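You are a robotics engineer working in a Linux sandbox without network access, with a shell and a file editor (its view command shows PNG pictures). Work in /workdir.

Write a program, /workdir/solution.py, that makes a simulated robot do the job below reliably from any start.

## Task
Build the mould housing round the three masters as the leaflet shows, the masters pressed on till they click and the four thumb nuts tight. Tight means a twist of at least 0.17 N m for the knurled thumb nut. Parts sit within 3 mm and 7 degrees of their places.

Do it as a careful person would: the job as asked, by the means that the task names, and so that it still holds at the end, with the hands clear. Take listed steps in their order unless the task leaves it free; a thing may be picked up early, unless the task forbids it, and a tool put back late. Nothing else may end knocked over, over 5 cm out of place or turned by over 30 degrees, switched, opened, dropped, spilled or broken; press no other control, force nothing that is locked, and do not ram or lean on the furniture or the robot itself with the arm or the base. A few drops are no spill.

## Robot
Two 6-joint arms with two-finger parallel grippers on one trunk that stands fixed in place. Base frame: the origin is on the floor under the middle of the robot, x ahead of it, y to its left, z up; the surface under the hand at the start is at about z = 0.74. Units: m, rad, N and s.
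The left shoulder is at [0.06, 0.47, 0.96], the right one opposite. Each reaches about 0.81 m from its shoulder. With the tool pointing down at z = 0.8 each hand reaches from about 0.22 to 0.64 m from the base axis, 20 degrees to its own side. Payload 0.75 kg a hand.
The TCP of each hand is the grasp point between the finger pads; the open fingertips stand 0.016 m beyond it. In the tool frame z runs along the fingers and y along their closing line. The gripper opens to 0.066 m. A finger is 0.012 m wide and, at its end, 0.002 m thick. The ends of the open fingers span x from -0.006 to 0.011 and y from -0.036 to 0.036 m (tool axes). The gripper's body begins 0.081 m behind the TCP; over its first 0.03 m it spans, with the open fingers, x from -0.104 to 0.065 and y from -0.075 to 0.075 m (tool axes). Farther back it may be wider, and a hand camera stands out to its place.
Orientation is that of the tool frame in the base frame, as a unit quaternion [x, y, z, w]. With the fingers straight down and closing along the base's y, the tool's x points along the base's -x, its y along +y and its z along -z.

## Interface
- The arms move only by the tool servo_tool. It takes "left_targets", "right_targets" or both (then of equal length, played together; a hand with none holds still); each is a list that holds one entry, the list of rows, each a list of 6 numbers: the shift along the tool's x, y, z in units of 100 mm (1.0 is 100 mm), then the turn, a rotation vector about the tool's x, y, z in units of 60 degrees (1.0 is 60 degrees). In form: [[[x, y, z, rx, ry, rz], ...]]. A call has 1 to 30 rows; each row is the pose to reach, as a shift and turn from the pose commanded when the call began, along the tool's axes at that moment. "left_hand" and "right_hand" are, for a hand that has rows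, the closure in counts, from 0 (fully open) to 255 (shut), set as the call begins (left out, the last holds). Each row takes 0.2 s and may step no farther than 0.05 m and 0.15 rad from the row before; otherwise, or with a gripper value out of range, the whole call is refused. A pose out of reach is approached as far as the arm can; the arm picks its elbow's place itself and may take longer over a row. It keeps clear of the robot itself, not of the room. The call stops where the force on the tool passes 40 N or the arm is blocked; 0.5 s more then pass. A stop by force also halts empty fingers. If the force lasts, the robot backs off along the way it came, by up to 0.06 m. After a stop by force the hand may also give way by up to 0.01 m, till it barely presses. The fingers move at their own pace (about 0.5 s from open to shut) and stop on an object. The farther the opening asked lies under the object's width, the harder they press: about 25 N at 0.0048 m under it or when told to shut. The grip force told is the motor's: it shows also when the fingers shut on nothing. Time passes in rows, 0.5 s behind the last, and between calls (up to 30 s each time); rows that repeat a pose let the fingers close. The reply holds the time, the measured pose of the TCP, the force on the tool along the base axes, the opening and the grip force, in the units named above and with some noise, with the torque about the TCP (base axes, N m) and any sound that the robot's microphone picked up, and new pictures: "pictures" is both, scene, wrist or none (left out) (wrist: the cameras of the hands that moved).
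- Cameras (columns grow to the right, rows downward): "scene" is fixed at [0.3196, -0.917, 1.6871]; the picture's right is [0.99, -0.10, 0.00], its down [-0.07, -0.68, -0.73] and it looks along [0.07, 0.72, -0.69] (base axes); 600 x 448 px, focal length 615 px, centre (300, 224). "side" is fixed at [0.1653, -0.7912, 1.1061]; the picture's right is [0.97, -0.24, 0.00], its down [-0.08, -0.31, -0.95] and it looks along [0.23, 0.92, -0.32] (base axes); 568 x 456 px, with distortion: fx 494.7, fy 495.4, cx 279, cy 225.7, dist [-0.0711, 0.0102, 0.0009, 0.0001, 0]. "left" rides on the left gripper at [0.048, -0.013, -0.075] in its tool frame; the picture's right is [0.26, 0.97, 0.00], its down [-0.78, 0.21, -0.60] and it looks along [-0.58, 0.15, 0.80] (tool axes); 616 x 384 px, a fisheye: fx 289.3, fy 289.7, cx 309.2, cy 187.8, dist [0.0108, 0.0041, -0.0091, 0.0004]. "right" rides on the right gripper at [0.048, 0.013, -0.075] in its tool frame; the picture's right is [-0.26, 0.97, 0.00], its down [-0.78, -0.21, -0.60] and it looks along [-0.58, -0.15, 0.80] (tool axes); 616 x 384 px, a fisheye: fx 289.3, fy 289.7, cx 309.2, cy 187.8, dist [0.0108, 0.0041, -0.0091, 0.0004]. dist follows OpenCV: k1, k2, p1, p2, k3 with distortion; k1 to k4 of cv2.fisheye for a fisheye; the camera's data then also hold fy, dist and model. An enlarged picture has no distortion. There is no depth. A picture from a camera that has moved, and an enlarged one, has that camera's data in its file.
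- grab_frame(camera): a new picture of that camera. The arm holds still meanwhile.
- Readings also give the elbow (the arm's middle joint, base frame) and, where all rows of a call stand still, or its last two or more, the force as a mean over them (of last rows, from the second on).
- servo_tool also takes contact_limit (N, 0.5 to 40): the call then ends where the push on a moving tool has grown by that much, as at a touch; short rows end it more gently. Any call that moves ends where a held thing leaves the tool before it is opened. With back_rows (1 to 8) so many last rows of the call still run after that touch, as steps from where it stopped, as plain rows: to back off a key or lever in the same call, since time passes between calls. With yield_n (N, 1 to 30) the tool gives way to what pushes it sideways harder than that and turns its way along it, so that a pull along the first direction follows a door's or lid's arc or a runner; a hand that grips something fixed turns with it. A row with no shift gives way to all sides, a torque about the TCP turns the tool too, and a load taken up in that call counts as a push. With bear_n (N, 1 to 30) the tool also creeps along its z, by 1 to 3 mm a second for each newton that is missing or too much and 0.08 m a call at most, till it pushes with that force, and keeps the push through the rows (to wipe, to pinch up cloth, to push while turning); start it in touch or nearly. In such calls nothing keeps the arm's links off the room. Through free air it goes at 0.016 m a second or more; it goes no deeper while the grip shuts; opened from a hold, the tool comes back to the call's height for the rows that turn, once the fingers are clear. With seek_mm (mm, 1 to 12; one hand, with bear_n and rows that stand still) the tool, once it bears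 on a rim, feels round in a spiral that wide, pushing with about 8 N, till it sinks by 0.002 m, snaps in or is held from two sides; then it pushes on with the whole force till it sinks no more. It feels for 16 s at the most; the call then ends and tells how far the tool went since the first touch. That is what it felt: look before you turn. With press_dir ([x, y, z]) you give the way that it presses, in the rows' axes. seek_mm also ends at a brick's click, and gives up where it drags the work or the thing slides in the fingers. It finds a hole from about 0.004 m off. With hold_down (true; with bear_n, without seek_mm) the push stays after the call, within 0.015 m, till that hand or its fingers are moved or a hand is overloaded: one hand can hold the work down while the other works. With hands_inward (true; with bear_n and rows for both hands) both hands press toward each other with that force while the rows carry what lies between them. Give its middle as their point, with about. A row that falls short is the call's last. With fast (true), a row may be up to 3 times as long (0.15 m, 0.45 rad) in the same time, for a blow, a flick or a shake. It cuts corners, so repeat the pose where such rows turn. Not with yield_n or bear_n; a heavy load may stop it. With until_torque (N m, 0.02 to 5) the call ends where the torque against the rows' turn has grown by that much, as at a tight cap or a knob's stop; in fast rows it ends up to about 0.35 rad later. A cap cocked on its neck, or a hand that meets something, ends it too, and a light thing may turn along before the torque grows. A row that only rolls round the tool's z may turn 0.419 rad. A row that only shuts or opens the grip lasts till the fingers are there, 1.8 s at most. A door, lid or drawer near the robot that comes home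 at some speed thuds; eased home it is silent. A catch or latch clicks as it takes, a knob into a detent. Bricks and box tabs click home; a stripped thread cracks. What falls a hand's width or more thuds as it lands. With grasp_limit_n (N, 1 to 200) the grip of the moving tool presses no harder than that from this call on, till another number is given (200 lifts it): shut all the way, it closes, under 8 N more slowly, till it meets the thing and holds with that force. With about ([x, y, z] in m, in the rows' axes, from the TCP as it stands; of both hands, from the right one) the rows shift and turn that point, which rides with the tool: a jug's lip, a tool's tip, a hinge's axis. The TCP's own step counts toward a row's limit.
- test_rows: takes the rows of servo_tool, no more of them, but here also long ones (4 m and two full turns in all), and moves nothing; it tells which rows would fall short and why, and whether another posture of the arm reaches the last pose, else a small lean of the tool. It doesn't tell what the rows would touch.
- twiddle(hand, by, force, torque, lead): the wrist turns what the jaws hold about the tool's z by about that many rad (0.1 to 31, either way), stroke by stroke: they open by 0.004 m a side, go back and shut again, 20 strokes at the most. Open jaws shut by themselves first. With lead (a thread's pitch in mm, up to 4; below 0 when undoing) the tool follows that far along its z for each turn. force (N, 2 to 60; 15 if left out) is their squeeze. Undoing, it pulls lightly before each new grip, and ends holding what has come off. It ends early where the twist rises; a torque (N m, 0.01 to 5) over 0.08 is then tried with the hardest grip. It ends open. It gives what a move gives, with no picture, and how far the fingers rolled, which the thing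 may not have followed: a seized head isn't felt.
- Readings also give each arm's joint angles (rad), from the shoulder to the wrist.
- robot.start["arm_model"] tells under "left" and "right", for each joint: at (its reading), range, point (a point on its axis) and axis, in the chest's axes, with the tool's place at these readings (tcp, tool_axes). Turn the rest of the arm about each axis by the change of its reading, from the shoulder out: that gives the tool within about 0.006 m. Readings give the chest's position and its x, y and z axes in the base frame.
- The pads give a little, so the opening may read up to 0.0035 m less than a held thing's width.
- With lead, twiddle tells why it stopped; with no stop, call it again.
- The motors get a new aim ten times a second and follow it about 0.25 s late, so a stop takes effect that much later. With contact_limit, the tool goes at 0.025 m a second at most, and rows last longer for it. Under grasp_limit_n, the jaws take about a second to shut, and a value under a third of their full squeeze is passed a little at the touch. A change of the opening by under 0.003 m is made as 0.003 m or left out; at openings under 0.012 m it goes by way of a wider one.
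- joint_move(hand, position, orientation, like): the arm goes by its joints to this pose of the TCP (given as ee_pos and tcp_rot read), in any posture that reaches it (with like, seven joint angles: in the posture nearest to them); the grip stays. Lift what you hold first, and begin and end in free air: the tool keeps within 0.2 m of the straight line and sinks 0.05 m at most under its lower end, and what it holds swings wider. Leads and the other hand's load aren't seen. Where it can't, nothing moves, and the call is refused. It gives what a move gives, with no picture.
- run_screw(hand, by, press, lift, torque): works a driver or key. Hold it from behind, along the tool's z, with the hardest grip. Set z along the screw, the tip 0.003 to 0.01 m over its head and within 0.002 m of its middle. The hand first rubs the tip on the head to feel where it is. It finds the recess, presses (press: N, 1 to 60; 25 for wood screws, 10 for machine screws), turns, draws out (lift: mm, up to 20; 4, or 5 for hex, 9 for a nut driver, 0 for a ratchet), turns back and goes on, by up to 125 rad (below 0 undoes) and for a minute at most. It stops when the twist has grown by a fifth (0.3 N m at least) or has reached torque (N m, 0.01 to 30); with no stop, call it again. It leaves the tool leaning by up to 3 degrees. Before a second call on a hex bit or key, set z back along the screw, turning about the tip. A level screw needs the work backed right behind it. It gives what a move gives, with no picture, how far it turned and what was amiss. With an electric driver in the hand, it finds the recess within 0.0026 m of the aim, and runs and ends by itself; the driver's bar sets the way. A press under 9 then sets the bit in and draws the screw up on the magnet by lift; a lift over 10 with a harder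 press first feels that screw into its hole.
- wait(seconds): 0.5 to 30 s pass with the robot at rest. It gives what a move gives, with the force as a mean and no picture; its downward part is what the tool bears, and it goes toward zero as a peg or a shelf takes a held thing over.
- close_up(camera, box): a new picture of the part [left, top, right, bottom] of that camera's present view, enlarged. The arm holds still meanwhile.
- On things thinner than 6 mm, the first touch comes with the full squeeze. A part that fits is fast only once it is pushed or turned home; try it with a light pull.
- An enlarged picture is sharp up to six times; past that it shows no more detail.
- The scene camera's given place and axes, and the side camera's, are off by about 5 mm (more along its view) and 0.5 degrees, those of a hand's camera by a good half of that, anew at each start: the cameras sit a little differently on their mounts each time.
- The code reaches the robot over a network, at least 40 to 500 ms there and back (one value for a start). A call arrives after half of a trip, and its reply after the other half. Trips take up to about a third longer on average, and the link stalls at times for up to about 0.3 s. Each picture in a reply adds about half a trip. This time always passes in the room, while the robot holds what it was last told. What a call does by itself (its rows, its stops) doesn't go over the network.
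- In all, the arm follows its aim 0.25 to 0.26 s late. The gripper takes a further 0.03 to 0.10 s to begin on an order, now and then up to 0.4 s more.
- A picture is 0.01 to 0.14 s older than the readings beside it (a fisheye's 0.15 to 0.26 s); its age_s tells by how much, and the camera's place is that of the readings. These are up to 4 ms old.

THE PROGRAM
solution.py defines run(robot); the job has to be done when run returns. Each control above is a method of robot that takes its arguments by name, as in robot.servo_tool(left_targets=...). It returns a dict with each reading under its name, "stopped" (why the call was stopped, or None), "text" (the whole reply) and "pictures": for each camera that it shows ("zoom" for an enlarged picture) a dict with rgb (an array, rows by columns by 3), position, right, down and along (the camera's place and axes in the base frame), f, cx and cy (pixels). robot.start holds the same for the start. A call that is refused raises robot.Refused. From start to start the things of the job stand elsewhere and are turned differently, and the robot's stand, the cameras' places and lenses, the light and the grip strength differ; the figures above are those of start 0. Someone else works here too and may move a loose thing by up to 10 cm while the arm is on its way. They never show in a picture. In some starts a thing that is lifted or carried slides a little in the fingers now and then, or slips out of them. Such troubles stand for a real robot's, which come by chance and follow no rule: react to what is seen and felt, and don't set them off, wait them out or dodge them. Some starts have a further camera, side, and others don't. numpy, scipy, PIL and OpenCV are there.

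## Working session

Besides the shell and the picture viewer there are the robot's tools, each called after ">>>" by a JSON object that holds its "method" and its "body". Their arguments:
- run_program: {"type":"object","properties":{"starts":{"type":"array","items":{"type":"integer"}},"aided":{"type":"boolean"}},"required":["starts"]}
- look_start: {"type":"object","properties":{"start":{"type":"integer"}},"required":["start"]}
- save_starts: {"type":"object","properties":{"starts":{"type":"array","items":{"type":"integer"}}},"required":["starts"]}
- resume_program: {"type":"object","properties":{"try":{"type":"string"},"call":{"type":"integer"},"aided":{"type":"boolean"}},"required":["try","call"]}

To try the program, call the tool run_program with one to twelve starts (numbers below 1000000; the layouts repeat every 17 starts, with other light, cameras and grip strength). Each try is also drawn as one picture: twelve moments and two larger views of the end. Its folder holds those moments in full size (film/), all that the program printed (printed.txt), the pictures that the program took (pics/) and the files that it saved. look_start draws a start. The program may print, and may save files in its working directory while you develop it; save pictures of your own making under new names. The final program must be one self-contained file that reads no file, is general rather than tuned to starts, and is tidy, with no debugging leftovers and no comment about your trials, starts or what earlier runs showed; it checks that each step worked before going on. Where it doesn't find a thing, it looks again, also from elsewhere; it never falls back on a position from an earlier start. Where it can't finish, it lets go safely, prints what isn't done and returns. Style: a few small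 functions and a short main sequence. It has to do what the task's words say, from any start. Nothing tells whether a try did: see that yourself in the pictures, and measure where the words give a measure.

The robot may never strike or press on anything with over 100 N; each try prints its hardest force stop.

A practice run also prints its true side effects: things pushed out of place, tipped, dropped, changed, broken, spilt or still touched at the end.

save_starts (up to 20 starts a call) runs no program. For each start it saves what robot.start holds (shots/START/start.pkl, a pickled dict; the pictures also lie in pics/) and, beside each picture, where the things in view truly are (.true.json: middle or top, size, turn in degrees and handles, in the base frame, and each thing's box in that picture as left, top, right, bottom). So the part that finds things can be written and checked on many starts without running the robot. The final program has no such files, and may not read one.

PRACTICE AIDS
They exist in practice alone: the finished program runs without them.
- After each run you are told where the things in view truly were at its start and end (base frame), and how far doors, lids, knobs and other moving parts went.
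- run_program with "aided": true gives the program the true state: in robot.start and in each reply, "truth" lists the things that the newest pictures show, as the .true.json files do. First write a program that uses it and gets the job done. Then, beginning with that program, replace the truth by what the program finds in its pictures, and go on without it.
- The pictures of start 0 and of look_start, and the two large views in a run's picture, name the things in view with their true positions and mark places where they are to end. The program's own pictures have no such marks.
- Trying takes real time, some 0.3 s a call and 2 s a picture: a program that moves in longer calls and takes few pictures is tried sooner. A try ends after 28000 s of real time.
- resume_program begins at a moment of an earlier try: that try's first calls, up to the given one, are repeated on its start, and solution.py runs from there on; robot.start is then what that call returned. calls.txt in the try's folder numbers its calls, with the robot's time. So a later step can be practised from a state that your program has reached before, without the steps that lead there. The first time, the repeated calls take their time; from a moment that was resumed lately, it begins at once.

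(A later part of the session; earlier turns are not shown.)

```bash
cd /workdir; cat src/k_nuts.py src/m_main.py
```

```text
# ---------------------------------------------------------------- screwing the nuts down

PITCH, NUT_SEAT, FRAME_TOP, NUT_OPENING = 0.8 * MM, 57.5 * MM, 51 * MM, 38 * MM
TIGHT, WRIST_FRICTION, HOLD_DOWN, TURN = 0.17, 0.11, 16, 2 * np.pi


def longest_run(flags):
    edges = np.flatnonzero(np.diff(np.r_[0, flags, 0])).reshape(-1, 2)
    return slice(*max(edges, key=np.ptp, default=(0, 0)))


def stroke_arc(bench, arm, thing, step=2.5 * DEG):
    """The best clockwise sweep of grasps round a nut's axis: the first grasp, from the nut's middle, and the angle."""
    relief, seated, options = bench.relief(thing), shift(*thing.T[:2, 3], bench.plate[2, 3] + NUT_SEAT), []
    for grasp, _, _ in grasps(0, [(0, 0, 0.5)], (0, 15, 25, 35, 42, 48, 54)):
        lean = round(np.arccos(min(-grasp[2, 2], 1)) / DEG)
        arc = rot_z(-np.arange(0, 2 * TURN, step)) @ grasp @ shift(0 if lean else 3 * MM)
        joints = arm.joints(seated @ arc)
        fine = (arm.slack(seated @ arc) > 0.04) & (arm.slack(shift(z=25 * MM) @ seated @ arc) > 0)
        fine[1:] &= abs(np.diff(joints, axis=0)).max(1) < 3.3 * step
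        fine[fine] = relief.room(shift(z=-1.5 * MM) @ seated @ arc[fine], hand_points(19)) == 3
        for elbow, worth in ((0.55, 0.5), (0.65, 0.75), (0.8, 1)) if lean else ((0.6, 1),):
            run = longest_run(fine & (joints[:, 2] > elbow))
            spare = max(run.stop - run.start - 1 - int(168 * DEG / step), 0)
            span = (run.stop - run.start - 1 - spare) * step
            options.append((worth * span * np.exp(-lean / 60), arc[run.start + spare // 2], span))
    _, first, span = best_of(options)
    if span < 15 * DEG:
        raise Trouble("the " + arm.name + " hand cannot turn the nut")
    return first, span


def hold_down(bench, arm, sweep):
    """Press the housing onto the board with the shut fingers on the frame, clear of the other hand's sweep."""
    poses, costs = prodding(arm, bench.relief(), apply(bench.plate, (0, 72 * MM * arm.side, FRAME_TOP)), (15, 30, 45, 55))
    poses, costs = poses[np.isfinite(costs)], costs[np.isfinite(costs)]
    spare = np.min([hand_gap(T, 19, poses) for T in sweep], 0, initial=60 * MM) - 20 * MM
    if not (spare > 0).any():
        raise Trouble("the " + arm.name + " hand cannot hold the housing down")
    approach = Approach(arm, poses[np.argmin(costs + 30 * MM / np.maximum(spare, 1e-9))])
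    travel(bench, arm, shift(z=25 * MM) @ approach.goal, 0)
    approach.swoop(0)
    for rows in 4, 2:
        approach.push(min(arm.load - HOLD_DOWN, 0) * UP, rows)
    debug_step(approach, "hold")
    if arm.load < HOLD_DOWN / 2 or approach.height < -7 * MM:
        raise Trouble("the " + arm.name + " hand misses the frame")
    return approach


class Strokes:
    """One hand at a nut on its stud: it grips, turns along an arc, lets go and goes back."""

    def __init__(self, bench, arm, slot):
        self.bench, self.arm, self.slot, self.thing = bench, arm, slot, slot.thing
        self.thing.T = pose(self.thing.T[:3, 3])
        self.first, self.span = stroke_arc(bench, arm, slot.thing)
        self.at, self.count, self.idle = self.span / 2, 0, [WRIST_FRICTION] * 2
        self.pace = np.clip(5 / max(np.hypot(*self.first[:2, 2]), 0.1), 7.6, 23) * DEG

    def pose(self, at):
        return pose(self.thing.T[:3, 3]) @ rot_z(-at) @ self.first

    def look(self):
        if not sight(self.bench, self.arm, self.thing, doubt((2.5, 2.5, 0.7), (0.3, 0.3, 0.01))):
            raise Trouble("the nut is not seen on its stud")

    def arrive(self):
        look_at_slot(self.bench, self.arm, self.slot)
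        self.look()
        approach = Approach(self.arm, self.pose(self.at))
        approach.swoop(10 * MM)
        approach.sink(0.5 * MM, 4 * MM)

    def move(self, end, opening=None):
        """Go to a place on the arc; if the grip is to change, the fingers first get time for that."""
        stops = np.linspace(self.at, end, int(abs(end - self.at) / self.pace) + 2)
        fast, self.at = abs(stops[1] - stops[0]) > 8 * DEG, end
        stops = np.r_[stops[:1].repeat(0 if opening is None else 2), stops[1:]]
        if not self.arm.follow(self.pose(stops), opening, free=bool(opening), fast=fast):
            raise Trouble("the " + self.arm.name + " arm was stopped at the nut")

    def regrip(self):
        """Open and go back to the arc's start, once more if the arm does not settle at the nut's height there."""
        for _ in range(3):
            self.move(0, NUT_OPENING)
            if self.count % max(round(TURN / self.span), 2) == 0:
                self.look()
            approach, self.count = Approach(self.arm, self.pose(0)), self.count + 1
            debug_step(approach, "regrip")
            if approach.height < -3 * MM:
                approach.climb(-2.5 * MM, 4 * MM)
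            if approach.height > 2.5 * MM:
                approach.sink(1.5 * MM, 2 * MM)
            approach.line_up(2 * MM, 2)
            if abs(approach.height) < 3.5 * MM:
                break
            self.move(min(self.span, 30 * DEG), NUT_OPENING)
        else:
            self.move(0, NUT_OPENING)

    def stroke(self, angle):
        """Go on along the arc with the nut in the fingers, by an angle at the most; gives how far."""
        for _ in range(4):
            if not self.count or self.at > self.span - 4 * DEG or Approach(self.arm, self.pose(self.at)).stray > 4.5 * MM:
                self.regrip()
            start = self.at
            self.move(min(start + angle, self.span), None if start else 0)
            if self.arm.width > 19 * MM:
                return self.at - start
            self.count = 0
        raise Trouble("the " + self.arm.name + " hand keeps losing the nut")

    def turn(self, angle):
        """Turn the nut on; gives the twist that then works against the turn, beyond the friction of the joints."""
        angle = self.stroke(angle)
        self.slot.turned += angle
        self.thing.T = shift(z=-angle * PITCH / TURN * (self.slot.turned < 6 * TURN)) @ self.thing.T
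        moment = self.arm.reply[self.arm.name + "_moment"][2]
        if self.slot.turned < 5 * TURN:
            self.idle.append(moment)
        debug_turn(self)
        return moment - np.median(self.idle)

    def tighten(self):
        """Whole strokes while the nut is far from the frame, shorter ones then, and small ones once it bears."""
        while self.slot.turned + self.span < 5.3 * TURN:
            self.turn(self.span)
        twists, efforts, limit = [], 0, max(self.slot.turned, 5 * TURN) + 4 * TURN
        while self.slot.turned < limit and efforts < 60:
            bears = max(twists[-7:], default=0) > 0.09
            twists.append(self.turn((9 if bears else 43) * DEG))
            efforts += bears
            wanted = TIGHT + 0.07 * np.clip(1.5 - efforts / 20, 0, 1)
            if twists[-1] >= wanted and max(twists[:-1], default=0) >= wanted - 0.04:
                debug_wrench(self, twists)
                return
        raise Trouble("the nut does not get tight")

    def leave(self):
        self.arm.follow(self.arm.tool[None], NUT_OPENING, 2)
        Approach(self.arm, self.arm.tool).swoop(25 * MM)


def screw_down(bench, slot):
    """With the other hand holding the housing, run a nut down and tighten it."""
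    arm = bench.arms[int(slot.T[1, 3] < 0)]
    strokes = Strokes(bench, arm, slot)
    park(bench, bench.other(arm))
    travel(bench, arm, shift(z=25 * MM) @ strokes.pose(strokes.at), NUT_OPENING)
    holder = hold_down(bench, bench.other(arm), strokes.pose(np.linspace(0, strokes.span, 16)))
    strokes.arrive()
    strokes.tighten()
    strokes.leave()
    strokes.look()
    holder.ease()
    holder.swoop(25 * MM)


# ---------------------------------------------------------------- the job

def get_ready(bench):
    """Find the base plate, calibrate both arms on it and find all the parts."""
    left, right = bench.arms
    park(bench, right)
    bench.calibration = Calibration(bench.arms, find_plate(bench, left))
    bench.board = bench.plate = bench.calibration.plate
    for arm in bench.arms:
        park(bench, bench.other(arm))
        calibrate(bench, arm)
    take_stock(bench)


def loose(bench, kind):
    return [thing for thing in bench.things if thing.kind is kind and thing.slot is None]


def fit_between_posts(bench, slot):
    """Set a wall's slot midway between its two posts as they truly stand."""
    posts = apply(inv(bench.plate), [thing.T[:3, 3] for thing in bench.things if thing.kind is POST])
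    ends = apply(slot.T, np.outer((1, -1), (0, slot.kind.half[1], 0)))
    a, b = posts[np.linalg.norm(posts - ends[:, None], axis=2).argmin(1)]
    slot.T = shift(*(a + b)[:2] / 2, slot.T[2, 3]) @ rot_z(np.arctan2(*(a - b)[1::-1]) - np.pi / 2)


def move_aside(bench, thing):
    """Lay a part down somewhere else, where it is in nobody's way and easy to take."""
    plan = Plan(bench, thing, next(slot for slot in bench.slots[::-1] if slot.kind is thing.kind), detour=True)
    cost, arm, *grasp = plan.first_grasp()
    debug_plan(thing, cost, arm, *grasp)
    if cost < np.inf and pick(bench, arm, thing, *grasp):
        put_down(bench, arm, plan.next_move(arm)[1])
    return cost < np.inf


def fetch_early(bench):
    """Bring forward the parts that the growing housing would shut off from the hands."""
    for thing in loose(bench, POST) + loose(bench, NUT):
        if thing.T[0, 3] < bench.plate[0, 3] - 0.06 or gap(thing.T, bench.plate)[0] > 0.2:
            continue
        last = max(k for k, slot in enumerate(bench.slots) if slot.kind is thing.kind)
        to_come = [Thing(slot.kind, bench.plate @ slot.T) for slot in bench.slots[:last] if slot.thing is None]
        now, later = (pick_costs(bench, bench.relief(thing, also=also), thing).min() for also in ([], to_come))
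        if later > now + 3:
            move_aside(bench, thing)


def make_room(bench, thing):
    """Move aside the loose neighbour that is most in the way of grasping a part; tells whether there was one."""
    near = [t for t in bench.things if t is not thing and t.slot is None and t.kind.topple and gap(t.T, thing.T)[0] < 0.15]
    near.sort(key=lambda t: -np.isfinite(pick_costs(bench, bench.relief(thing, t), thing)).sum())
    return any(move_aside(bench, t) for t in near[:2])


def carry(bench, thing, slot):
    """Take a part into its slot, gripping it anew on the way as often as it takes; gives the last approach."""
    for _ in range(9):
        if not any(arm.held for arm in bench.arms):
            plan = Plan(bench, thing, slot)
            cost, arm, *grasp = plan.first_grasp()
            debug_plan(thing, cost, arm, *grasp)
            if cost == np.inf and make_room(bench, thing):
                continue
            if cost == np.inf:
                break
            if not pick(bench, arm, thing, *grasp):
                continue
        move, goal = plan.next_move(arm)
        debug_move(arm, move, goal)
        if move == "seat":
            return insert(bench, arm, slot, goal)
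        if move == "pass":
            arm = hand_over(bench, arm, *goal)
        else:
            put_down(bench, arm, goal)
    raise Trouble("no way is found to take the " + thing.kind.name + " to its place")


def seat(bench, slot):
    """Put a part into its slot, let it go and see that it stays."""
    if not loose(bench, slot.kind):
        raise Trouble("no " + slot.kind.name + " is found")
    fetch_early(bench)
    things = loose(bench, slot.kind)
    thing = things[0] if len(things) == 1 else min(things, key=lambda thing: Plan(bench, thing, slot).first_grasp()[0])
    approach, slot.turned = carry(bench, thing, slot), 0
    if slot.kind in MASTERS:
        push_till_click(bench, approach, 24)
    let_go(bench, approach.arm)
    if slot.kind is NUT:
        look_at_slot(bench, approach.arm, slot)
    seats = bench.plate @ slot.T @ thing.kind.likes
    thing.T = seats[gap(seats, thing.T)[1].argmin()]
    seen = sight(bench, approach.arm, thing, doubt((1.2, 1.2, 0.8), (0.3, 0.3, 2))) and sits(bench, thing, slot)
    if not seen and not (slot.kind in MASTERS and clicked(bench)):
        raise Trouble("the " + slot.kind.name + " is not seen in its place")
    return thing


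def fill(bench, slot):
    """One line of the leaflet: the part in its place and, if it is to be, pressed on or screwed tight."""
    if slot.kind in WALLS:
        fit_between_posts(bench, slot)
    slot.thing = next((thing for thing in loose(bench, slot.kind) if sits(bench, thing, slot)), None) or seat(bench, slot)
    slot.thing.slot = slot
    if slot.kind in MASTERS and not clicked(bench):
        press_home(bench, slot.thing)
        if not clicked(bench):
            raise Trouble("the " + slot.kind.name + " does not click")
    if slot.kind is NUT:
        screw_down(bench, slot)
    slot.done = True


def set_aside(bench, arm):
    """Leave what a hand still holds in the slot that it has reached, or else on the nearest free place."""
    thing = arm.held
    thing.T = arm.tool @ arm.hold
    if any(sits(bench, thing, slot) for slot in bench.slots if slot.kind is thing.kind):
        return let_go(bench, arm)
    Approach(arm, arm.tool).climb(25 * MM)
    relief, level = bench.relief(thing), settled(bench, thing.kind, arm.tool @ arm.hold)
    level = pose((0, 0, level[2, 3] - apply(level, thing.kind.shape.corners)[:, 2].min()), level[:3, :3])
    poses = (free_spots(bench, relief)[:, None] @ rot_z(np.arange(24) * 15 * DEG) @ level).reshape(-1, 4, 4)
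    costs = strain(arm, relief, poses @ inv(arm.hold), arm.width) + 9 * (relief.room(shift(z=MM) @ poses, thing.kind.shape.skin(4 * MM)) < 3)
    put_down(bench, arm, poses[costs.argmin()])


def free_hands(bench):
    """Let go of everything safely and take both hands out of the way."""
    for arm in sorted(bench.arms, key=lambda arm: -arm.width):
        if arm.holding:
            with contextlib.suppress(Trouble):
                set_aside(bench, arm)
        arm.held = None
        if gap(arm.tool, rest_pose(arm))[0] > 0.03:
            arm.grip(min(arm.width + 14 * MM, OPENING) if arm.width > MM else 0)
            arm.follow(arm.way(arm.tool, raised(arm, arm.tool, 0.06), 10 * MM), free=False)
    for arm in sorted(bench.arms, key=lambda arm: -arm.tool[2, 3]):
        park(bench, arm)


def persist(bench, step, *arguments, tries=7):
    """Do a step; after a mishap free the hands, look at everything anew and try again."""
    for arm in bench.arms:
        arm.unlucky.clear()
    for attempt in range(tries):
        try:
            if attempt:
                free_hands(bench)
            if attempt and not bench.blind:
                take_stock(bench)
            return step(bench, *arguments)
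        except (Trouble, bench.robot.Refused) as trouble:
            print("Mishap:", trouble)
            for arm in bench.arms:
                arm.unlucky.append(arm.tool)
            debug_trouble(bench)
    raise Trouble("too many mishaps")


def run(robot):
    bench = Bench(robot)
    try:
        persist(bench, get_ready, tries=3)
        for slot in bench.slots:
            persist(bench, fill, slot)
    except Trouble:
        print("Not done:", ", ".join(slot.kind.name for slot in bench.slots if not slot.done))
    with contextlib.suppress(Trouble):
        persist(bench, free_hands, tries=2)
```

```bash
cd /workdir; cat src/f_scene.py src/h_plan.py
```

```text
# ---------------------------------------------------------------- the scene and what may hit what

BOARD, TABLE_EDGE, LEAFLET_EDGE = (-185, 115, 340), -225, 160
RACKS = [(SHORT_WALL, -85), (SHORT_WALL, -30), (LONG_WALL, 25), (LONG_WALL, 80)]
RACK_Y, FRAME_REST = -225, (40, 230)
HOMES = [(FRAME, shift(*np.array([*FRAME_REST, 3]) * MM))] + [(kind, shift(x * MM, RACK_Y * MM, 10 * MM)) for kind, x in RACKS]
TALLEST, LOOSE_TOP = 70 * MM, 48 * MM
STAND_FRONT, STAND_TOP = 0.183, 0.846


def fittings_shape():
    """The wooden blocks that hold the walls and the rails under the frame, in the plate's axes."""
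    blocks = [prism(oblong(4.7, 5.8), -BOARD_DEPTH, 0, (x + 7.2 * a, RACK_Y + 0.72 * b * kind.half[1] / MM))
              for kind, x in RACKS for a in (1, -1) for b in (1, -1)]
    rails = [prism(oblong(60, 6), -BOARD_DEPTH, 0, np.add(FRAME_REST, (0, y))) for y in (40, -40)]
    return Shape([], blocks + rails)


FITTINGS = fittings_shape()
STUD_GUARDS = Shape([], [prism(circle(6, 12), STUD_TOP - 1, STUD_TOP, at) for at in STUDS])


class Thing:
    def __init__(self, kind, T):
        self.kind, self.T, self.slot = kind, T, None

    @property
    def corners(self):
        return apply(self.T, self.kind.shape.corners)


def ground_height(x, y):
    """Height of the board or the table at places given in the plate's axes."""
    on_board = (x > BOARD[0] * MM) & (x < BOARD[1] * MM) & (abs(y) < BOARD[2] * MM)
    return -np.where(on_board, BOARD_DEPTH, TABLE_DEPTH) * MM


class Relief:
    """A height map of everything in the way, widened by each of a few margins."""

    LOW, SIZE, MARGINS = np.array([-0.45, -0.6]), (850, 1200), (1, 3, 7)

    def __init__(self, board, plate, things, leaflet_edge, blind):
        self.back = inv(board)
        x, y = np.ix_(*(low + np.arange(n) * MM for low, n in zip(self.LOW, self.SIZE)))
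        self.heights = np.float32(ground_height(x, y))
        for shape, T in [(PLATE, plate), (FITTINGS, board)] + [(thing.kind.shape, thing.T) for thing in things]:
            self.stamp(apply(self.back @ T, shape.skin(0.7 * MM)))
        self.ground = self.heights.copy()
        self.stamp(apply(self.back @ plate, STUD_GUARDS.skin(0.7 * MM)))
        if blind:
            self.heights[:] = TALLEST + 20 * MM
        stand = board[0, 0] * x + board[0, 1] * y + board[0, 3] < STAND_FRONT
        self.heights[stand] = np.maximum(self.heights[stand], STAND_TOP - board[2, 3])
        self.heights = np.maximum(self.heights, np.float32(2.5 * (x - np.interp(y, *leaflet_edge)) - TABLE_DEPTH * MM))
        discs = [cv2.getStructuringElement(cv2.MORPH_ELLIPSE, (2 * m + 1,) * 2) for m in self.MARGINS]
        self.maps = [cv2.dilate(self.heights, disc) for disc in discs]

    def cells(self, points):
        cells = ((points[..., :2] - self.LOW) / MM + 0.5).astype(np.int32)
        return np.clip(cells[..., 0], 0, self.SIZE[0] - 1), np.clip(cells[..., 1], 0, self.SIZE[1] - 1)

    def stamp(self, points):
        np.maximum.at(self.heights, self.cells(points), np.float32(points[:, 2]))

    def dropped(self, shape, T):
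        """A pose moved up or down till the shape lies on what is under it."""
        points = apply(self.back @ T, shape.skin(3 * MM))
        return shift(z=np.sort(self.ground[self.cells(points)] - points[:, 2])[-4]) @ T

    def room(self, poses, points):
        """For each pose, with how many of the margins the points that ride on it stay clear."""
        levels, points = [np.zeros(0, int)], np.float32(points)
        for k in range(0, len(poses), 200):
            moved = apply(np.float32(self.back @ poses[k:k + 200]), points)
            which, low = np.nonzero((moved[..., 2] < TALLEST + 21 * MM) | (moved[..., 0] > LEAFLET_EDGE * MM))
            cells, height = self.cells(moved[which, low]), moved[which, low, 2]
            levels.append(sum(np.bincount(which, height <= heights[cells], len(moved)) == 0 for heights in self.maps))
        return np.concatenate(levels)


@functools.cache
def hand_points(half_opening):
    """Points on the hand, those of the palm set out a little, and between fingers that are wide apart."""
    palm = [solid.skin(step * MM) for solid, step in zip(PALM.solids, (10, 8, 10, 30))]
    palm = [points + 3 * MM * unit(points - solid.middle) for points, solid in zip(palm, PALM.solids)]
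    fingers = [solid.skin(step * MM) for solid, step in zip(finger_shape(half_opening).solids, (4, 8, 12) * 2)]
    gaps = [block((-x, x), (0,), (z,)) for x, z in ((16, -25), (23, -41), (30, -58)) if half_opening > 14]
    return np.concatenate(fingers + gaps + palm)


# ---------------------------------------------------------------- choosing grasps and regrasps

REGRASP, SPARE, SKEWS = 4.0, 6 * MM, np.array([0, -12, 12]) * DEG


class Slot:
    """Where a part has to go, in the plate's axes; it engages at entry above that, and may slide the last bit by itself."""

    def __init__(self, kind, x, y, z, entry, yaw=0):
        self.kind, self.T, self.entry = kind, shift(x * MM, y * MM, z * MM) @ rot_z(yaw * DEG), entry * MM
        self.slide = 16 * MM if entry > 40 else 0
        self.thing, self.done, self.turned = None, False, 0


def sits(bench, thing, slot):
    """Whether a part is in a slot, to judge by its last sighting; it may be lower, as a nut is along its thread."""
    offset = apply(inv(bench.plate), thing.T[:3, 3]) - slot.T[:3, 3]
    offset[2] -= np.clip(offset[2], -5 * MM, 0)
    return np.linalg.norm(offset) < 4 * MM and gap(thing.T @ thing.kind.likes, bench.plate @ slot.T)[1].min() < 10 * DEG


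def strain(arm, relief, poses, widths, rise=30 * MM, short=0):
    """How awkward tool poses are for an arm; infinite where it cannot get within short of them or would touch something."""
    costs = np.full(poses.shape[:-2], np.inf)
    halves = np.broadcast_to(np.round((widths / 2 + SPARE) / MM).astype(int), costs.shape)
    for half in np.unique(halves):
        fit = (halves == half) & (abs(poses[..., 2, 1]) < 0.55) & (poses[..., 2, 2] < -0.3)
        if fit.any():
            slack = np.minimum(arm.slack(shift(z=short) @ poses[fit]), arm.slack(shift(z=rise) @ poses[fit]))
            fit[fit] = slack > 0.03
            room = relief.room(poses[fit], hand_points(int(half)))
            steep = np.maximum(poses[fit][:, 2, 2] + 0.7, 0) + poses[fit][:, 2, 1] ** 2
            stretch = 0.25 / (arm.joints(poses[fit])[:, 2] - 0.2) ** 2
            lacking = np.maximum(0.03 - arm.slack(poses[fit]), 0) if short else 0
            costs[fit] = 0.05 / slack[slack > 0.03] + stretch + np.array([np.inf, 3, 0.7, 0])[room] + 8 * steep + 200 * lacking
            for T in arm.unlucky:
                costs[fit] += 1.5 * (np.dot((12, 3), gap(T, poses[fit])) < 1.5)
    return costs


def standing(thing):
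    return abs(thing.T[2, 2]) > 0.7


def skewed(thing, poses, angle):
    """Tool poses turned so that the part turns to suit as the fingers shut: a wall tips in its rack, others swivel."""
    if thing.kind in WALLS and standing(thing):
        return about(thing.T[:3, 3] - 17 * MM * UP, turn(np.multiply.outer(angle / 2, thing.T[:3, 1]))) @ poses
    return about(apply(poses, PINCH), rot_z(angle)) @ poses


def pick_costs(bench, relief, thing):
    """The cost of taking a part as it lies, by arm, skew, like of the part and grasp."""
    kind = thing.kind
    poses = skewed(thing, (thing.T @ kind.likes)[:, None] @ kind.grasps, SKEWS[:, None, None])
    costs = np.array([strain(arm, relief, poses, kind.widths) for arm in bench.arms])
    return costs + 2 * (1 + poses[..., 2, 2]) + kind.risks + 10 * abs(SKEWS)[:, None, None]


def free_spots(bench, relief, shun=None, count=9):
    """Level places, well apart and far from everything, where a part may be put down."""
    x, y = np.mgrid[-165:100:10, -305:306:10].reshape(2, -1) * MM
    grid = np.ix_(*(low + np.arange(n) * MM for low, n in zip(relief.LOW, relief.SIZE)))
    free = cv2.distanceTransform(np.uint8(relief.heights < ground_height(*grid) + 2 * MM), cv2.DIST_L2, 3)
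    places = np.c_[x, y, ground_height(x, y)]
    clearance = free[relief.cells(places)] * MM
    merit = np.where(clearance > 35 * MM, np.minimum(clearance, 0.06) - 0.08 * abs(y) - 0.2 * abs(x + 0.145), -np.inf)
    if shun is not None:
        merit[np.linalg.norm(apply(bench.board, places) - shun[:3, 3], axis=1) < 0.11] = -np.inf
    spots = []
    while len(spots) < count and merit.max() > -np.inf:
        spots.append(places[merit.argmax()])
        merit[np.linalg.norm(places - spots[-1], axis=1) < 55 * MM] = -np.inf
    return bench.board @ pose(spots)


def stances(kind):
    """Ways to let a part go on the ground: its pose, the rest that it comes to, and how far it topples into that."""
    options = []
    for number, (tilt, spin) in enumerate(kind.stances):
        for topple in (0, kind.topple / 2, kind.topple) if tilt == 0 else (0,):
            for twist in {spin, kind.stances[-1][1]} if tilt == 0 else (spin,):
                for side in (1, -1) if tilt + topple else (1,):
                    T = kind.grounded(rot_y(side * (tilt + topple) * DEG) @ rot_z(twist * DEG))
                    for yaw in range(0, 360, 15):
                        rest = (yaw + 90 - 90 * side) % (360 // kind.flips) if tilt % 180 else (yaw + twist) % (360 // kind.spins)
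                        options.append((rot_z(yaw * DEG) @ T, 24 * number + rest // 15, topple))
    return map(np.array, zip(*options))


@functools.cache
def hands_apart(kind):
    """For each grasp of one hand and each of the other (on each like of the part), whether both fit on it at once."""
    second = (kind.likes[:, None] @ kind.grasps).reshape(-1, 4, 4)
    points = np.r_[PALM.skin(20 * MM), finger_shape(8).skin(9 * MM)]
    apart = np.zeros((len(kind.grasps), len(second)), bool)
    for k, first in enumerate(kind.grasps):
        solids = PALM.solids + finger_shape(round((kind.widths[k] / 2 + SPARE) / MM)).solids
        wide = np.flatnonzero(second[:, :3, 2] @ first[:3, 2] < 0.2)
        moved = apply(inv(first) @ second[wide], points)
        apart[k, wide] = np.all([solid.distance(moved).min(1) > 12 * MM for solid in solids], 0)
    return apart.reshape(len(kind.grasps), len(kind.likes), -1)


class Plan:
    """The cheapest way to get a part into its slot, by way of the board or the other hand where need be."""

    def __init__(self, bench, thing, slot, detour=False):
        self.bench, self.thing, self.slot, self.kind, self.detour = bench, thing, slot, thing.kind, detour
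        self.relief = bench.relief(thing)
        self.seats = bench.plate @ slot.T @ self.kind.likes
        self.onward = np.array([self.seating(arm, self.kind.grasps, self.kind.widths).min(0) for arm in bench.arms])
        self.direct, self.stops = self.onward.copy(), None
        self.facings = [(0, 0, 0)] if standing(thing) else [(0, 0, 0), (0, 40, 0), (0, 40, 40), (0, 40, -40), (0, 0, 40), (0, 0, -40)]

    def seating(self, arm, grasps, widths):
        lean = np.arccos(np.clip(-grasps[:, 2, 2], -1, 1))
        off_centre = np.hypot(*apply(grasps, PINCH)[:, :2].T)
        costs = strain(arm, self.relief, self.seats[:, None] @ grasps, widths - 3 * MM, self.slot.entry + 12 * MM, self.slot.slide)
        return costs + 4 * lean ** 2 + 20 * off_centre

    def add_stops(self):
        """Work out what it costs to go on from each place and rest on the board."""
        kind, spots = self.kind, free_spots(self.bench, self.relief, self.thing.T if self.detour else None)
        poses, rests, topples = stances(kind)
        self.stops = (spots[:, None] @ poses).reshape(-1, 4, 4)
        rests = (72 * np.arange(len(spots))[:, None] + rests).ravel()
        topples = np.tile(topples, len(spots))
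        costs = np.array([strain(arm, self.relief, self.stops[:, None] @ kind.grasps, kind.widths) for arm in self.bench.arms])
        for _ in range(3):
            worth = np.full(rests.max() + 1, np.inf)
            np.minimum.at(worth, rests[topples == 0], (costs + kind.risks + self.onward[:, None]).min((0, 2))[topples == 0])
            self.worth = worth[rests] + REGRASP + topples / 20
            by_stop = (costs + self.worth[:, None]).min(1)
            self.onward = np.minimum(self.direct, by_stop)
        if self.detour:
            self.onward = by_stop

    def meetings(self, giver, grasps):
        """For a wall in these grasps: the cheapest pose in the air to pass it on, and the other hand's grasp."""
        kind, taker = self.kind, self.bench.other(giver)
        rolls = (rot_x(np.arange(24) * 15 * DEG) @ rot_z(np.array([0, np.pi]))[:, None]).reshape(-1, 4, 4)
        air = (pose((0.34, 0, 0.93)) @ turn(np.array(self.facings) * DEG)[:, None] @ rolls).reshape(-1, 4, 4)
        second = (kind.likes[:, None] @ kind.grasps).reshape(-1, 4, 4)
        costs = []
        for arm, held in ((giver, grasps), (taker, second)):
            poses = air[:, None] @ held
            slack = np.minimum(arm.slack(poses), arm.slack(poses @ shift(z=-50 * MM)))
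            clear = apply(poses.reshape(-1, 4, 4), PALM.corners)[..., 2].min(1).reshape(slack.shape) > STAND_TOP + 15 * MM
            costs.append(np.where((slack > 0.1) & clear & (poses[..., 2, 2] < 0.05), 0.2 / np.maximum(slack, 0.1), np.inf))
        nearest = np.add(*gap(grasps[:, None], kind.grasps) * np.array([30, 1])[:, None, None]).argmin(1)
        onward = np.tile(self.onward[self.bench.arms.index(taker)], len(kind.likes))
        taking = np.where(hands_apart(kind).reshape(len(kind.grasps), -1)[nearest], onward, np.inf)
        options = []
        for giving, onward in zip(costs[0].T, taking):
            total = giving[:, None] + costs[1] + onward
            where, which = np.unravel_index(total.argmin(), total.shape)
            options.append((total.min() + REGRASP, air[where], *divmod(which, len(kind.grasps))))
        return options

    def first_grasp(self):
        """Cost and arm, then skew, like of the part and number of the grasp with which to pick it up."""
        kind, costs = self.kind, pick_costs(self.bench, self.relief, self.thing)
        if self.detour or (costs + self.onward[:, None, None]).min() > REGRASP + 2:
            if kind.topple:
                self.add_stops()
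            for _ in range(2 * (kind in WALLS)):
                passing = [[option[0] for option in self.meetings(arm, kind.grasps)] for arm in self.bench.arms]
                self.onward = np.minimum(self.direct, passing)
        total = costs + self.onward[:, None, None]
        side, skew, like, number = np.unravel_index(total.argmin(), total.shape)
        return total.min(), self.bench.arms[side], SKEWS[skew], like, number

    def next_move(self, arm):
        """What to do with the part as it truly sits in the hand: the kind of move and its goal."""
        grasp, width = inv(arm.hold)[None], np.array([arm.width + 1.5 * MM])
        costs = self.seating(arm, grasp, width)[:, 0] + (np.inf if self.detour else 0)
        options = [(costs.min(), "seat", self.slot.T @ self.kind.likes[costs.argmin()])]
        if costs.min() > REGRASP and self.kind.topple:
            if self.stops is None:
                self.add_stops()
            costs = strain(arm, self.relief, self.stops @ grasp, width) + self.worth
            options.append((costs.min(), "rest", self.stops[costs.argmin()]))
        elif costs.min() > REGRASP and self.kind in WALLS:
            cost, *meeting = self.meetings(arm, grasp)[0]
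            options.append((cost, "pass", meeting))
        cost, move, goal = min(options, key=lambda option: option[0])
        if cost == np.inf:
            raise Trouble("no way to go on with the " + self.kind.name)
        return move, goal


def leaflet():
    """All slots in the order of the leaflet's steps."""
    top = 48 - POCKET_DEPTH
    return ([Slot(kind, 0, y, kind.half[2] / MM + 0.5, PEG_TOP - 0.5) for kind, y in ((EGG, 40), (CRYSTAL, 0), (CONE, -40))]
            + [Slot(POST, x, y, top - 24, STUD_TOP + POCKET_DEPTH) for x, y in STUDS[::-1]]
            + [Slot(LONG_WALL, x, 0, 22, top) for x in (45, -45)]
            + [Slot(SHORT_WALL, 0, y, 22, top, 90) for y in (75, -75)]
            + [Slot(FRAME, 0, 0, top + 3, STUD_TOP - top)]
            + [Slot(NUT, x, y, STUD_TOP + 4.8, 1.7) for x, y in STUDS[::-1]])
```

```bash
cd /workdir; cat src/i_find.py; cat exp/lib.py
```

```text
# ---------------------------------------------------------------- finding the parts

HUES = {"orange": (27, 11, 0.55), "red": (-2, 15, 0.45), "purple": (271, 25, 0.3), "blue": (205, 20, 0.2), "brass": (52, 16, 0.1)}
GRAIN, GOOD_MATCH, FAIR_MATCH, SURE_MATCH = 2 * MM, 0.3, 0.45, 0.53


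def likeness(view, grid, grounds):
    """For each tone, where a grid looks like a part of it; grey parts are what differs from the ground round them."""
    bright = (view.rgb.min(2) > 0.8 * view.rgb.max(2)) & (view.rgb[..., 1] > 0.7 * np.percentile(view.rgb[..., 1], 98))
    white = np.median(view.rgb[bright], 0) if bright.sum() > 500 else np.full(3, 200)
    rgb = np.float32((view.sample(view.pixels(grid), cv2.GaussianBlur(view.rgb, (0, 0), 0.7)) + 1) / white)
    hue, saturation, value = cv2.split(cv2.cvtColor(rgb, cv2.COLOR_RGB2HSV))
    maps = {tone: (abs(wrap(hue - middle, 360)) < width) & (saturation > least) for tone, (middle, width, least) in HUES.items()}
    odd, level = np.zeros_like(hue), np.log(rgb)
    for ground in filter(np.any, grounds):
        plain = np.float32(ground & (np.linalg.norm(level - np.median(level[ground], 0), axis=2) < 0.5))[..., None]
        mean = cv2.blur(level * plain, (51, 51)) / (cv2.blur(plain, (51, 51))[..., None] + 1e-4)
        odd += ground * np.clip(np.linalg.norm(level - mean, axis=2) / 0.4, 0, 1)
    maps["any"] = odd * ((saturation < 0.3) | (abs(hue - 140) < 30)) * ~maps["brass"]
    maps["black"] = (saturation < 0.25) & (value < 0.45)
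    maps["brass"] = maps["brass"] + 0.2 * odd
    return {tone: np.float16(image) for tone, image in maps.items()}


def best_views(views, point, count=4):
    """Near views, from different sides, in which the fingers leave a point free."""
    points, chosen = point + block((-12, 12), (-12, 12), (0,)), []
    sights = np.array([view.T[:3, 3] - point for view in views])
    merit = np.array([view.clear(points).mean() ** 2 for view in views]) / np.linalg.norm(sights, axis=1)
    while len(chosen) < count and merit.max() > 0:
        chosen.append(views[merit.argmax()])
        merit *= np.minimum(np.linalg.norm(unit(sights) - unit(sights[merit.argmax()]), axis=1) / 0.4, 1)
    return chosen


class Survey:
    """Wide pictures laid over the ground, in which to look for loose parts."""

    def __init__(self, bench):
        self.bench, self.views, self.weights, self.maps = bench, [], [], []
        x, y = np.mgrid[TABLE_EDGE + 4:LEAFLET_EDGE + 15:GRAIN / MM, -500:500:GRAIN / MM]
        self.grid = apply(bench.board, np.dstack([x, y, np.full_like(x, -BOARD_DEPTH)]) * MM)
        outside = np.max([BOARD[0] - x, x - BOARD[1], abs(y) - BOARD[2]], 0)
        self.grounds = outside < -6, outside > 6

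    def add(self, views):
        known = [(thing.kind.shape, thing.T) for thing in self.bench.things] + [(FITTINGS, self.bench.board)]
        for view in views:
            seen, distance = view.shows(self.grid, known), np.linalg.norm(self.grid - view.T[:3, 3], axis=2)
            self.views.append(view)
            self.weights.append(np.float32(seen * sum(self.grounds) * (0.3 / distance) ** 4))
            self.maps.append(likeness(view, self.grid, [seen & ground for ground in self.grounds]))

    def places(self, kind, count):
        """The places that look most like a kind of part, leaving out what known things account for."""
        size, tried = kind.half[:2].max(), np.zeros(self.grid.shape[:2], bool)
        on_plate = (abs(apply(inv(self.bench.plate), self.grid)[..., :2]) < PLATE.corners.max(0)[:2] + 10 * MM).all(2)
        for _ in range(count):
            total = sum(weight * maps[kind.tone] for weight, maps in zip(self.weights, self.maps))
            total, weight = (cv2.GaussianBlur(a, (0, 0), 0.6 * size / GRAIN) for a in (total, sum(self.weights)))
            image = total / (weight + 0.2 + 0.2 * cv2.dilate(weight, np.ones((41, 41)))) * np.where(on_plate, 0.25, 1)
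            place = self.grid[np.unravel_index(np.where(tried, -1, image).argmax(), image.shape)]
            tried |= np.linalg.norm(self.grid - place, axis=2) < max(size, 25 * MM)
            yield place

    def fit(self, kind, T):
        """Refine a pose; one that is nearly level is made so, and counts a little more."""
        views, covers = best_views(self.views, T[:3, 3]), screens(self.bench, T)
        fit = fit_pose(views, kind.shape, T, doubt(3, 8), covers, (7, 4, 3))
        level = settled(self.bench, kind, fit.T)
        rise, tilt = gap(level, fit.T)
        if rise < 7 * MM and tilt * kind.half.max() < 3.7 * MM:
            fit.T = fit_pose(views, kind.shape, level, seen_from(level, doubt((3, 3, 0.05), (0.05, 0.05, 8))), covers, (4, 3)).T
            fit.support += 0.05
        return fit

    def examine(self, kind, place):
        """Try a kind of part in every way that it can lie at a place, and give the best fit."""
        views, relief, covers = best_views(self.views, place), self.bench.relief(), screens(self.bench, pose(place))
        slides = np.mgrid[-8:9, -8:9, 0:1].reshape(3, -1).T * max(2 * MM, kind.half.max() / 20)
        tries = [sorted((slid(views, kind.shape, relief.dropped(kind.shape, pose(place) @ T), slides, 2, covers) for T in lies),
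                        key=lambda option: -option[0])[:2] for lies in kind.lies]
        tries = sorted(itertools.chain(*tries), key=lambda option: -option[0])[:5]
        tries = [slid(views, kind.shape, relief.dropped(kind.shape, T), slides / 2, 1, covers)[1] for _, T in tries]
        return max((self.fit(kind, T) for T in tries), key=lambda fit: fit.support)

    def refind(self, kind, T):
        """Look for a part where it was last seen; it may have fallen over there."""
        fits = [self.fit(kind, T)] + ([self.examine(kind, T[:3, 3])] if kind.topple else [])
        return self.accept(kind, max(fits, key=lambda fit: fit.support), FAIR_MATCH)

    def accept(self, kind, fit, least=SURE_MATCH):
        if fit.support < least or any(gap(thing.T, fit.T)[0] < 12 * MM for thing in self.bench.things):
            return False
        self.bench.things.append(Thing(kind, fit.T))
        for view, weight in zip(self.views, self.weights):
            weight *= view.shows(self.grid, [(kind.shape, fit.T)])
        return True

    def search(self, kind, hints, again):
        """Look for the missing parts of a kind; again gives more pictures of a doubtful place."""
        doubtful = []
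        for view in self.views:
            view.slopes.clear()
        for place in itertools.chain(self.places(kind, missing(self.bench, kind) + 5), hints):
            if not missing(self.bench, kind):
                return
            fit = self.examine(kind, place)
            if not self.accept(kind, fit):
                doubtful.append((fit.support - 0.02 * len(doubtful), fit.T[:3, 3]))
        fits = []
        for _, place in sorted(doubtful, key=lambda option: -option[0]):
            if missing(self.bench, kind):
                self.add(again(place))
                fits.append(self.examine(kind, place))
                self.accept(kind, fits[-1], FAIR_MATCH)
        for fit in sorted(fits, key=lambda fit: -fit.support):
            if missing(self.bench, kind):
                self.accept(kind, fit, GOOD_MATCH)


def missing(bench, kind):
    return KIT[kind] - sum(thing.kind is kind for thing in bench.things)


def settled(bench, kind, T):
    """The level rest, on the plate, the board or the table, that is nearest to a pose."""
    ups = np.array([(T @ like)[:3, :3] @ rest[2, :3] for rest in kind.rests for like in kind.likes])
    T = about(T[:3, 3], swing(ups[ups[:, 2].argmax()], UP)) @ T
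    drops = bench.board[2, 3] - np.array([0, BOARD_DEPTH, TABLE_DEPTH]) * MM - apply(T, kind.shape.corners)[:, 2].min()
    return shift(z=min(drops, key=abs)) @ T


def look_round(bench, point):
    """Wide pictures of a place from several sides."""
    x, y, _ = apply(inv(bench.board), point) / MM
    arm, views = bench.arms[int(point[1] < 0)], []
    park(bench, bench.other(arm))
    with contextlib.suppress(Trouble):
        for dx, dy in (-70, 0), (20, 60), (20, -60):
            views += overview(bench, arm, x + dx, y + dy, 0.22)
    return views


def take_stock(bench):
    """Find the plate and every part that is not built in yet, first where it is expected and then anywhere."""
    survey, views = Survey(bench), []
    for arm in sorted(bench.arms, key=lambda arm: -gap(arm.tool, rest_pose(arm))[0]):
        for x, y in [(-130, 70), (-130, 290), (-60, 400), (130, 300), (130, 100), (0, 100)]:
            views += overview(bench, arm, x, y * arm.side)
        park(bench, arm)
    if not bench.blind:
        track_plate(bench, best_views(views, bench.plate[:3, 3]), 12 * MM, rot_z(np.arange(-20, 21, 5) * DEG))
    for slot in bench.slots:
        if slot.thing and not slot.done:
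            slot.thing.slot, slot.thing = None, None
    expected = [(t.kind, t.T) for t in bench.things if t.slot is None] or [(kind, bench.board @ T) for kind, T in HOMES]
    bench.things, bench.blind = [t for t in bench.things if t.slot is not None], False
    survey.add(views)
    gone = [(kind, T) for kind, T in expected if not survey.refind(kind, T)]
    for kind in KIT:
        survey.search(kind, [T[:3, 3] for other, T in gone if other is kind], functools.partial(look_round, bench))
    debug_stock(bench, survey)


import pickle, time, os, traceback
np.set_printoptions(precision=1,suppress=True,linewidth=200)
KINDS={'egg':EGG,'cone':CONE,'crystal':CRYSTAL,'post':POST,'long':LONG_WALL,'short':SHORT_WALL,'frame':FRAME,'nut':NUT}
def v6(T): return to_vector(T)*([1000]*3+[1/DEG]*3)
class Counted:
    def __init__(s,robot,n=0): s.r,s.n,s.start,s.Refused=robot,n,robot.start,robot.Refused; s.t=robot.start['time']; s.truth=None
    def __getattr__(s,k):
        f=getattr(s.r,k)
        def g(**kw):
            s.n+=1; r=f(**kw); s.t=r.get('time',s.t)
            if r.get('stopped'): log('   STOP',k,r['stopped'],[l for l in r['text'].split('\n') if not l.startswith(('left_','right_','chest','time','left joints','right joints'))])
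            for l in r['text'].split('\n'):
                if l.startswith('heard'): log('   ',l)
            return r
        return g
BENCH=[None]; _init=Bench.__init__
def init(self,robot): _init(self,robot); BENCH[0]=self
Bench.__init__=init
ROB=[None]; LOG=open('log.txt','w',buffering=1)
def log(*a): print('[%d %.0f]'%(ROB[0].n,ROB[0].t),*a,file=LOG)
def save_state(bench,slots,f):
    pickle.dump(dict(n=bench.robot.n,plate=bench.plate,droop=[a.droop for a in bench.arms],mounts=[(a.mount,a.bias) for a in bench.arms],cal=(bench.calibration.x,bench.calibration.eyes,bench.calibration.sightings),arms=[(a.errors,a.eye,a.aim,a.hold,bench.things.index(a.held) if a.held else None) for a in bench.arms],
      things=[(t.kind.name,t.T,None if t.slot is None else slots.index(t.slot)) for t in bench.things],slots=[(s.T,s.done) for s in slots],pics={k:v for k,v in bench.robot.start['pictures'].items() if k in('left','right')}),open(f,'wb'))
def load_state(robot,f):
    S=pickle.load(open(f,'rb')); robot.start['pictures']=S['pics']; robot.n=S.get('n',0); b=Bench(robot); b.blind=False; slots=b.slots
    b.calibration=Calibration(b.arms,np.eye(4)); b.calibration.x,b.calibration.eyes,b.calibration.sightings=S['cal']
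    b.board=b.calibration.plate; b.plate=S.get('plate',b.board)
    for s,(T,d) in zip(slots,S.get('slots',[])): s.T,s.done=T,d
    for a,d in zip(b.arms,S.get('droop',[])): a.droop=d
    for a,d in zip(b.arms,S.get('mounts',[])): a.mount,a.bias=d
    for n,T,sl in S['things']:
        t=Thing([k for k in KINDS.values() if k.name==n][0],T); b.things.append(t)
        if sl is not None: t.slot=slots[sl]; slots[sl].thing=t
    for a,(e,eye,aim,hold,k) in zip(b.arms,S['arms']): a.errors,a.eye,a.aim,a.hold=e,eye,aim,hold; a.held=None if k is None else b.things[k]; a.adrift=False
    return b,slots
NS=[0]
def snap(view,items=(),tag=''):
    im=view.rgb[...,::-1].copy()
    for k,(shape,T) in enumerate(items):
        e,at,n=visible_edges(view,shape,T,[x for x in items if x[1] is not T],limit=1500)
        for p in at: cv2.circle(im,(int(p[0]*16),int(p[1]*16)),10,[(255,0,255),(0,255,255),(255,255,0)][k%3],-1,cv2.LINE_AA,4)
    cv2.putText(im,tag,(5,18),0,.6,(0,0,255),2); NS[0]+=1; cv2.imwrite('s%03d.jpg'%NS[0],im)
def rel(bench,T):
    R=inv(bench.board)@T; return np.r_[R[:3,3]*1000,np.arccos(np.clip(R[2,2],-1,1))/DEG,np.arctan2(*(R[1::-1,2] if abs(R[2,2])<.9 else R[1::-1,0]))/DEG]
def err(arm,T): return np.r_[(arm.tool[:3,3]-T[:3,3])*1000,v6(arm.tool@inv(T))[3:]]
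def truth(bench,thing):
    tr=bench.robot.grab_frame(camera='scene').get('truth') or []
    key=[n for n,v in KINDS.items() if v is thing.kind][0]; c=[t for t in tr if key in t['name']]
    if not c: return None
    P=np.round((bench.board[:3,3]-(.47,.04,.763))/.05)*.05+(.47,.04,.763)
    t=min(c,key=lambda t:np.linalg.norm(t['centre']-P-rel(bench,thing.T)[:3]*MM))
    return np.r_[(t['centre']-P)*1000,t['tilt'],t['yaw']]
OBS=[]
def keep(view): return {k:v for k,v in vars(view).items() if k not in('screens','slopes')}
def debug_fit(bench,arm,view,thing,fit):
    tag='%d %s %s'%(NS[0]+1,thing.kind.name,'held' if arm.held is thing else '')
    snap(view,[(thing.kind.shape,fit.T)],tag); log('  ',tag,'fit',rel(bench,fit.T),'sup %.2f'%fit.support,fit.count,'change',v6(inv(thing.T)@fit.T))
    pickle.dump(dict(kind=thing.kind.name,T=fit.T,T0=thing.T,held=arm.held is thing,view=keep(view),width=arm.width,tool=arm.tool,plate=bench.plate,things=[(t.kind.name,t.T) for t in bench.things if t is not thing],board=bench.board),open('o%03d.pkl'%NS[0],'wb'))
def debug_plate(bench,view,fit,covers,shape):
    sc=view.screens; view.screens=sc+covers; snap(view,[(shape,fit.T)],'%d plate'%(NS[0]+1)); view.screens=sc; log('  ',NS[0],'plate' if shape is PLATE else 'byframe',rel(bench,fit.T),'sup %.2f'%fit.support,fit.count)
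def debug_step(ap,tag): (steplog if tag=='regrip' else log)('    %s h %.1f stray %.2f load %.1f w %.1f'%(tag,ap.height*1000,ap.stray*1000,ap.arm.load,ap.arm.width*1000))
STEPS=open('steps.txt','w',buffering=1)
def steplog(s): print('[%d]'%ROB[0].n,s,file=STEPS)
_step=Approach.step
def step(self,rise,gain=.6):
    _step(self,rise,gain); a=self.arm; steplog('%s dz %.1f h %.1f miss %s rot %s load %.1f w %.1f'%(a.name[0],rise*1000,self.height*1000,(apply(a.tool,self.focus)-apply(self.goal,self.focus))[:2]*1000,v6(a.tool@inv(self.goal))[3:],a.load,a.width*1000))
Approach.step=step
def debug_turn(s):
    a=s.arm; r=a.reply; M=np.array(r[a.name+'_moment']); o=s.bench.other(a).name
    steplog('   turn %.0f at %.0f %s Mv %.2f w %.1f ff %.0f F %s hold %.0f'%(s.slot.turned/DEG,s.at/DEG,err(a,s.pose(s.at)),M[2],a.width*1000,r[a.name+'_finger_force'],np.array(r[a.name+'_force']),r[o+'_force'][2]))
def debug_wrench(s,tw): log('   TIGHT idle %.3f:'%np.median(s.idle),' '.join('%.0f'%(100*t) for t in tw),'turned %.0f'%(s.slot.turned/DEG),s.arm.name,'span %.0f'%(s.span/DEG),'lean %.0f'%(np.arccos(min(-s.first[2,2],1))/DEG))
def debug_stock(bench,survey):
    log('STOCK',len(survey.views),'views; missing',[(k.name,missing(bench,k)) for k in KIT if missing(bench,k)],'cpu %.0f'%time.process_time())
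    log('   '+'; '.join('%s %s'%(t.kind.name,rel(bench,t.T).round().astype(int).tolist()) for t in bench.things if t.slot is None))
    pickle.dump(dict(views=[keep(w)|dict(tool=w.screens[0][1]) for w in survey.views],board=bench.board,plate=bench.plate,things=[(t.kind.name,t.T,t.slot is not None) for t in bench.things]),open('survey%d.pkl'%bench.robot.n,'wb'))
def debug_plan(thing,cost,arm,skew,like,number): log(' plan',thing.kind.name,rel(BENCH[0],thing.T).round(),'skew %.0f'%(skew/DEG) if skew else '','cost %.1f'%cost,arm.name,'angle %.0f w %.0f'%(np.arccos(-thing.kind.grasps[number][2,2])/DEG,thing.kind.widths[number]/MM),'cpu %.0f'%time.process_time())
def debug_move(arm,move,goal): goal=goal[0] if move=='pass' else goal; log('  ',move,arm.name,'lean %.0f'%(np.arccos(np.clip(-(goal@inv(arm.hold))[2,2],-1,1))/DEG),v6(goal)[:3])
def debug_trouble(bench):
    log('TROUBLE',' < '.join('%s:%d'%(f.name,f.lineno) for f in traceback.extract_tb(sys.exc_info()[2])[::-1]),sys.exc_info()[1]); TROUBLES.append(1)
    if len(TROUBLES)>MAXTROUBLE: raise SystemError('enough')
import sys
TROUBLES=[]; MAXTROUBLE=8; RESUME=None; LAST=99
def run(robot):
    robot=ROB[0]=Counted(robot); k=-1
    try:
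        if RESUME: bench,slots=load_state(robot,'/workdir/runs/'+RESUME.replace('#',os.getcwd().split('start')[-1].split('_')[0].split('/')[0]))
        else:
            bench=Bench(robot); slots=bench.slots; persist(bench,get_ready,tries=3); C=bench.calibration; log('plate',v6(bench.plate),'res %.2f'%np.std(C.misses(C.x)[31:]))
        for k,slot in enumerate(slots):
            if k>LAST: break
            if slot.done: continue
            save_state(bench,slots,'state%d.pkl'%k); log('=== slot',k,slot.kind.name)
            persist(bench,fill,slot)
        save_state(bench,slots,'state%d.pkl'%(k+(k<=LAST)))
        persist(bench,free_hands,tries=2); log('DONE'); print('DONE')
    except (Trouble,SystemError) as e:
        log('GAVE UP',e); print('GAVE UP at',k)
        with contextlib.suppress(Trouble): free_hands(bench)
    print('calls',robot.n,'time %.0f'%robot.t,'cpu %.0f'%time.process_time())
```

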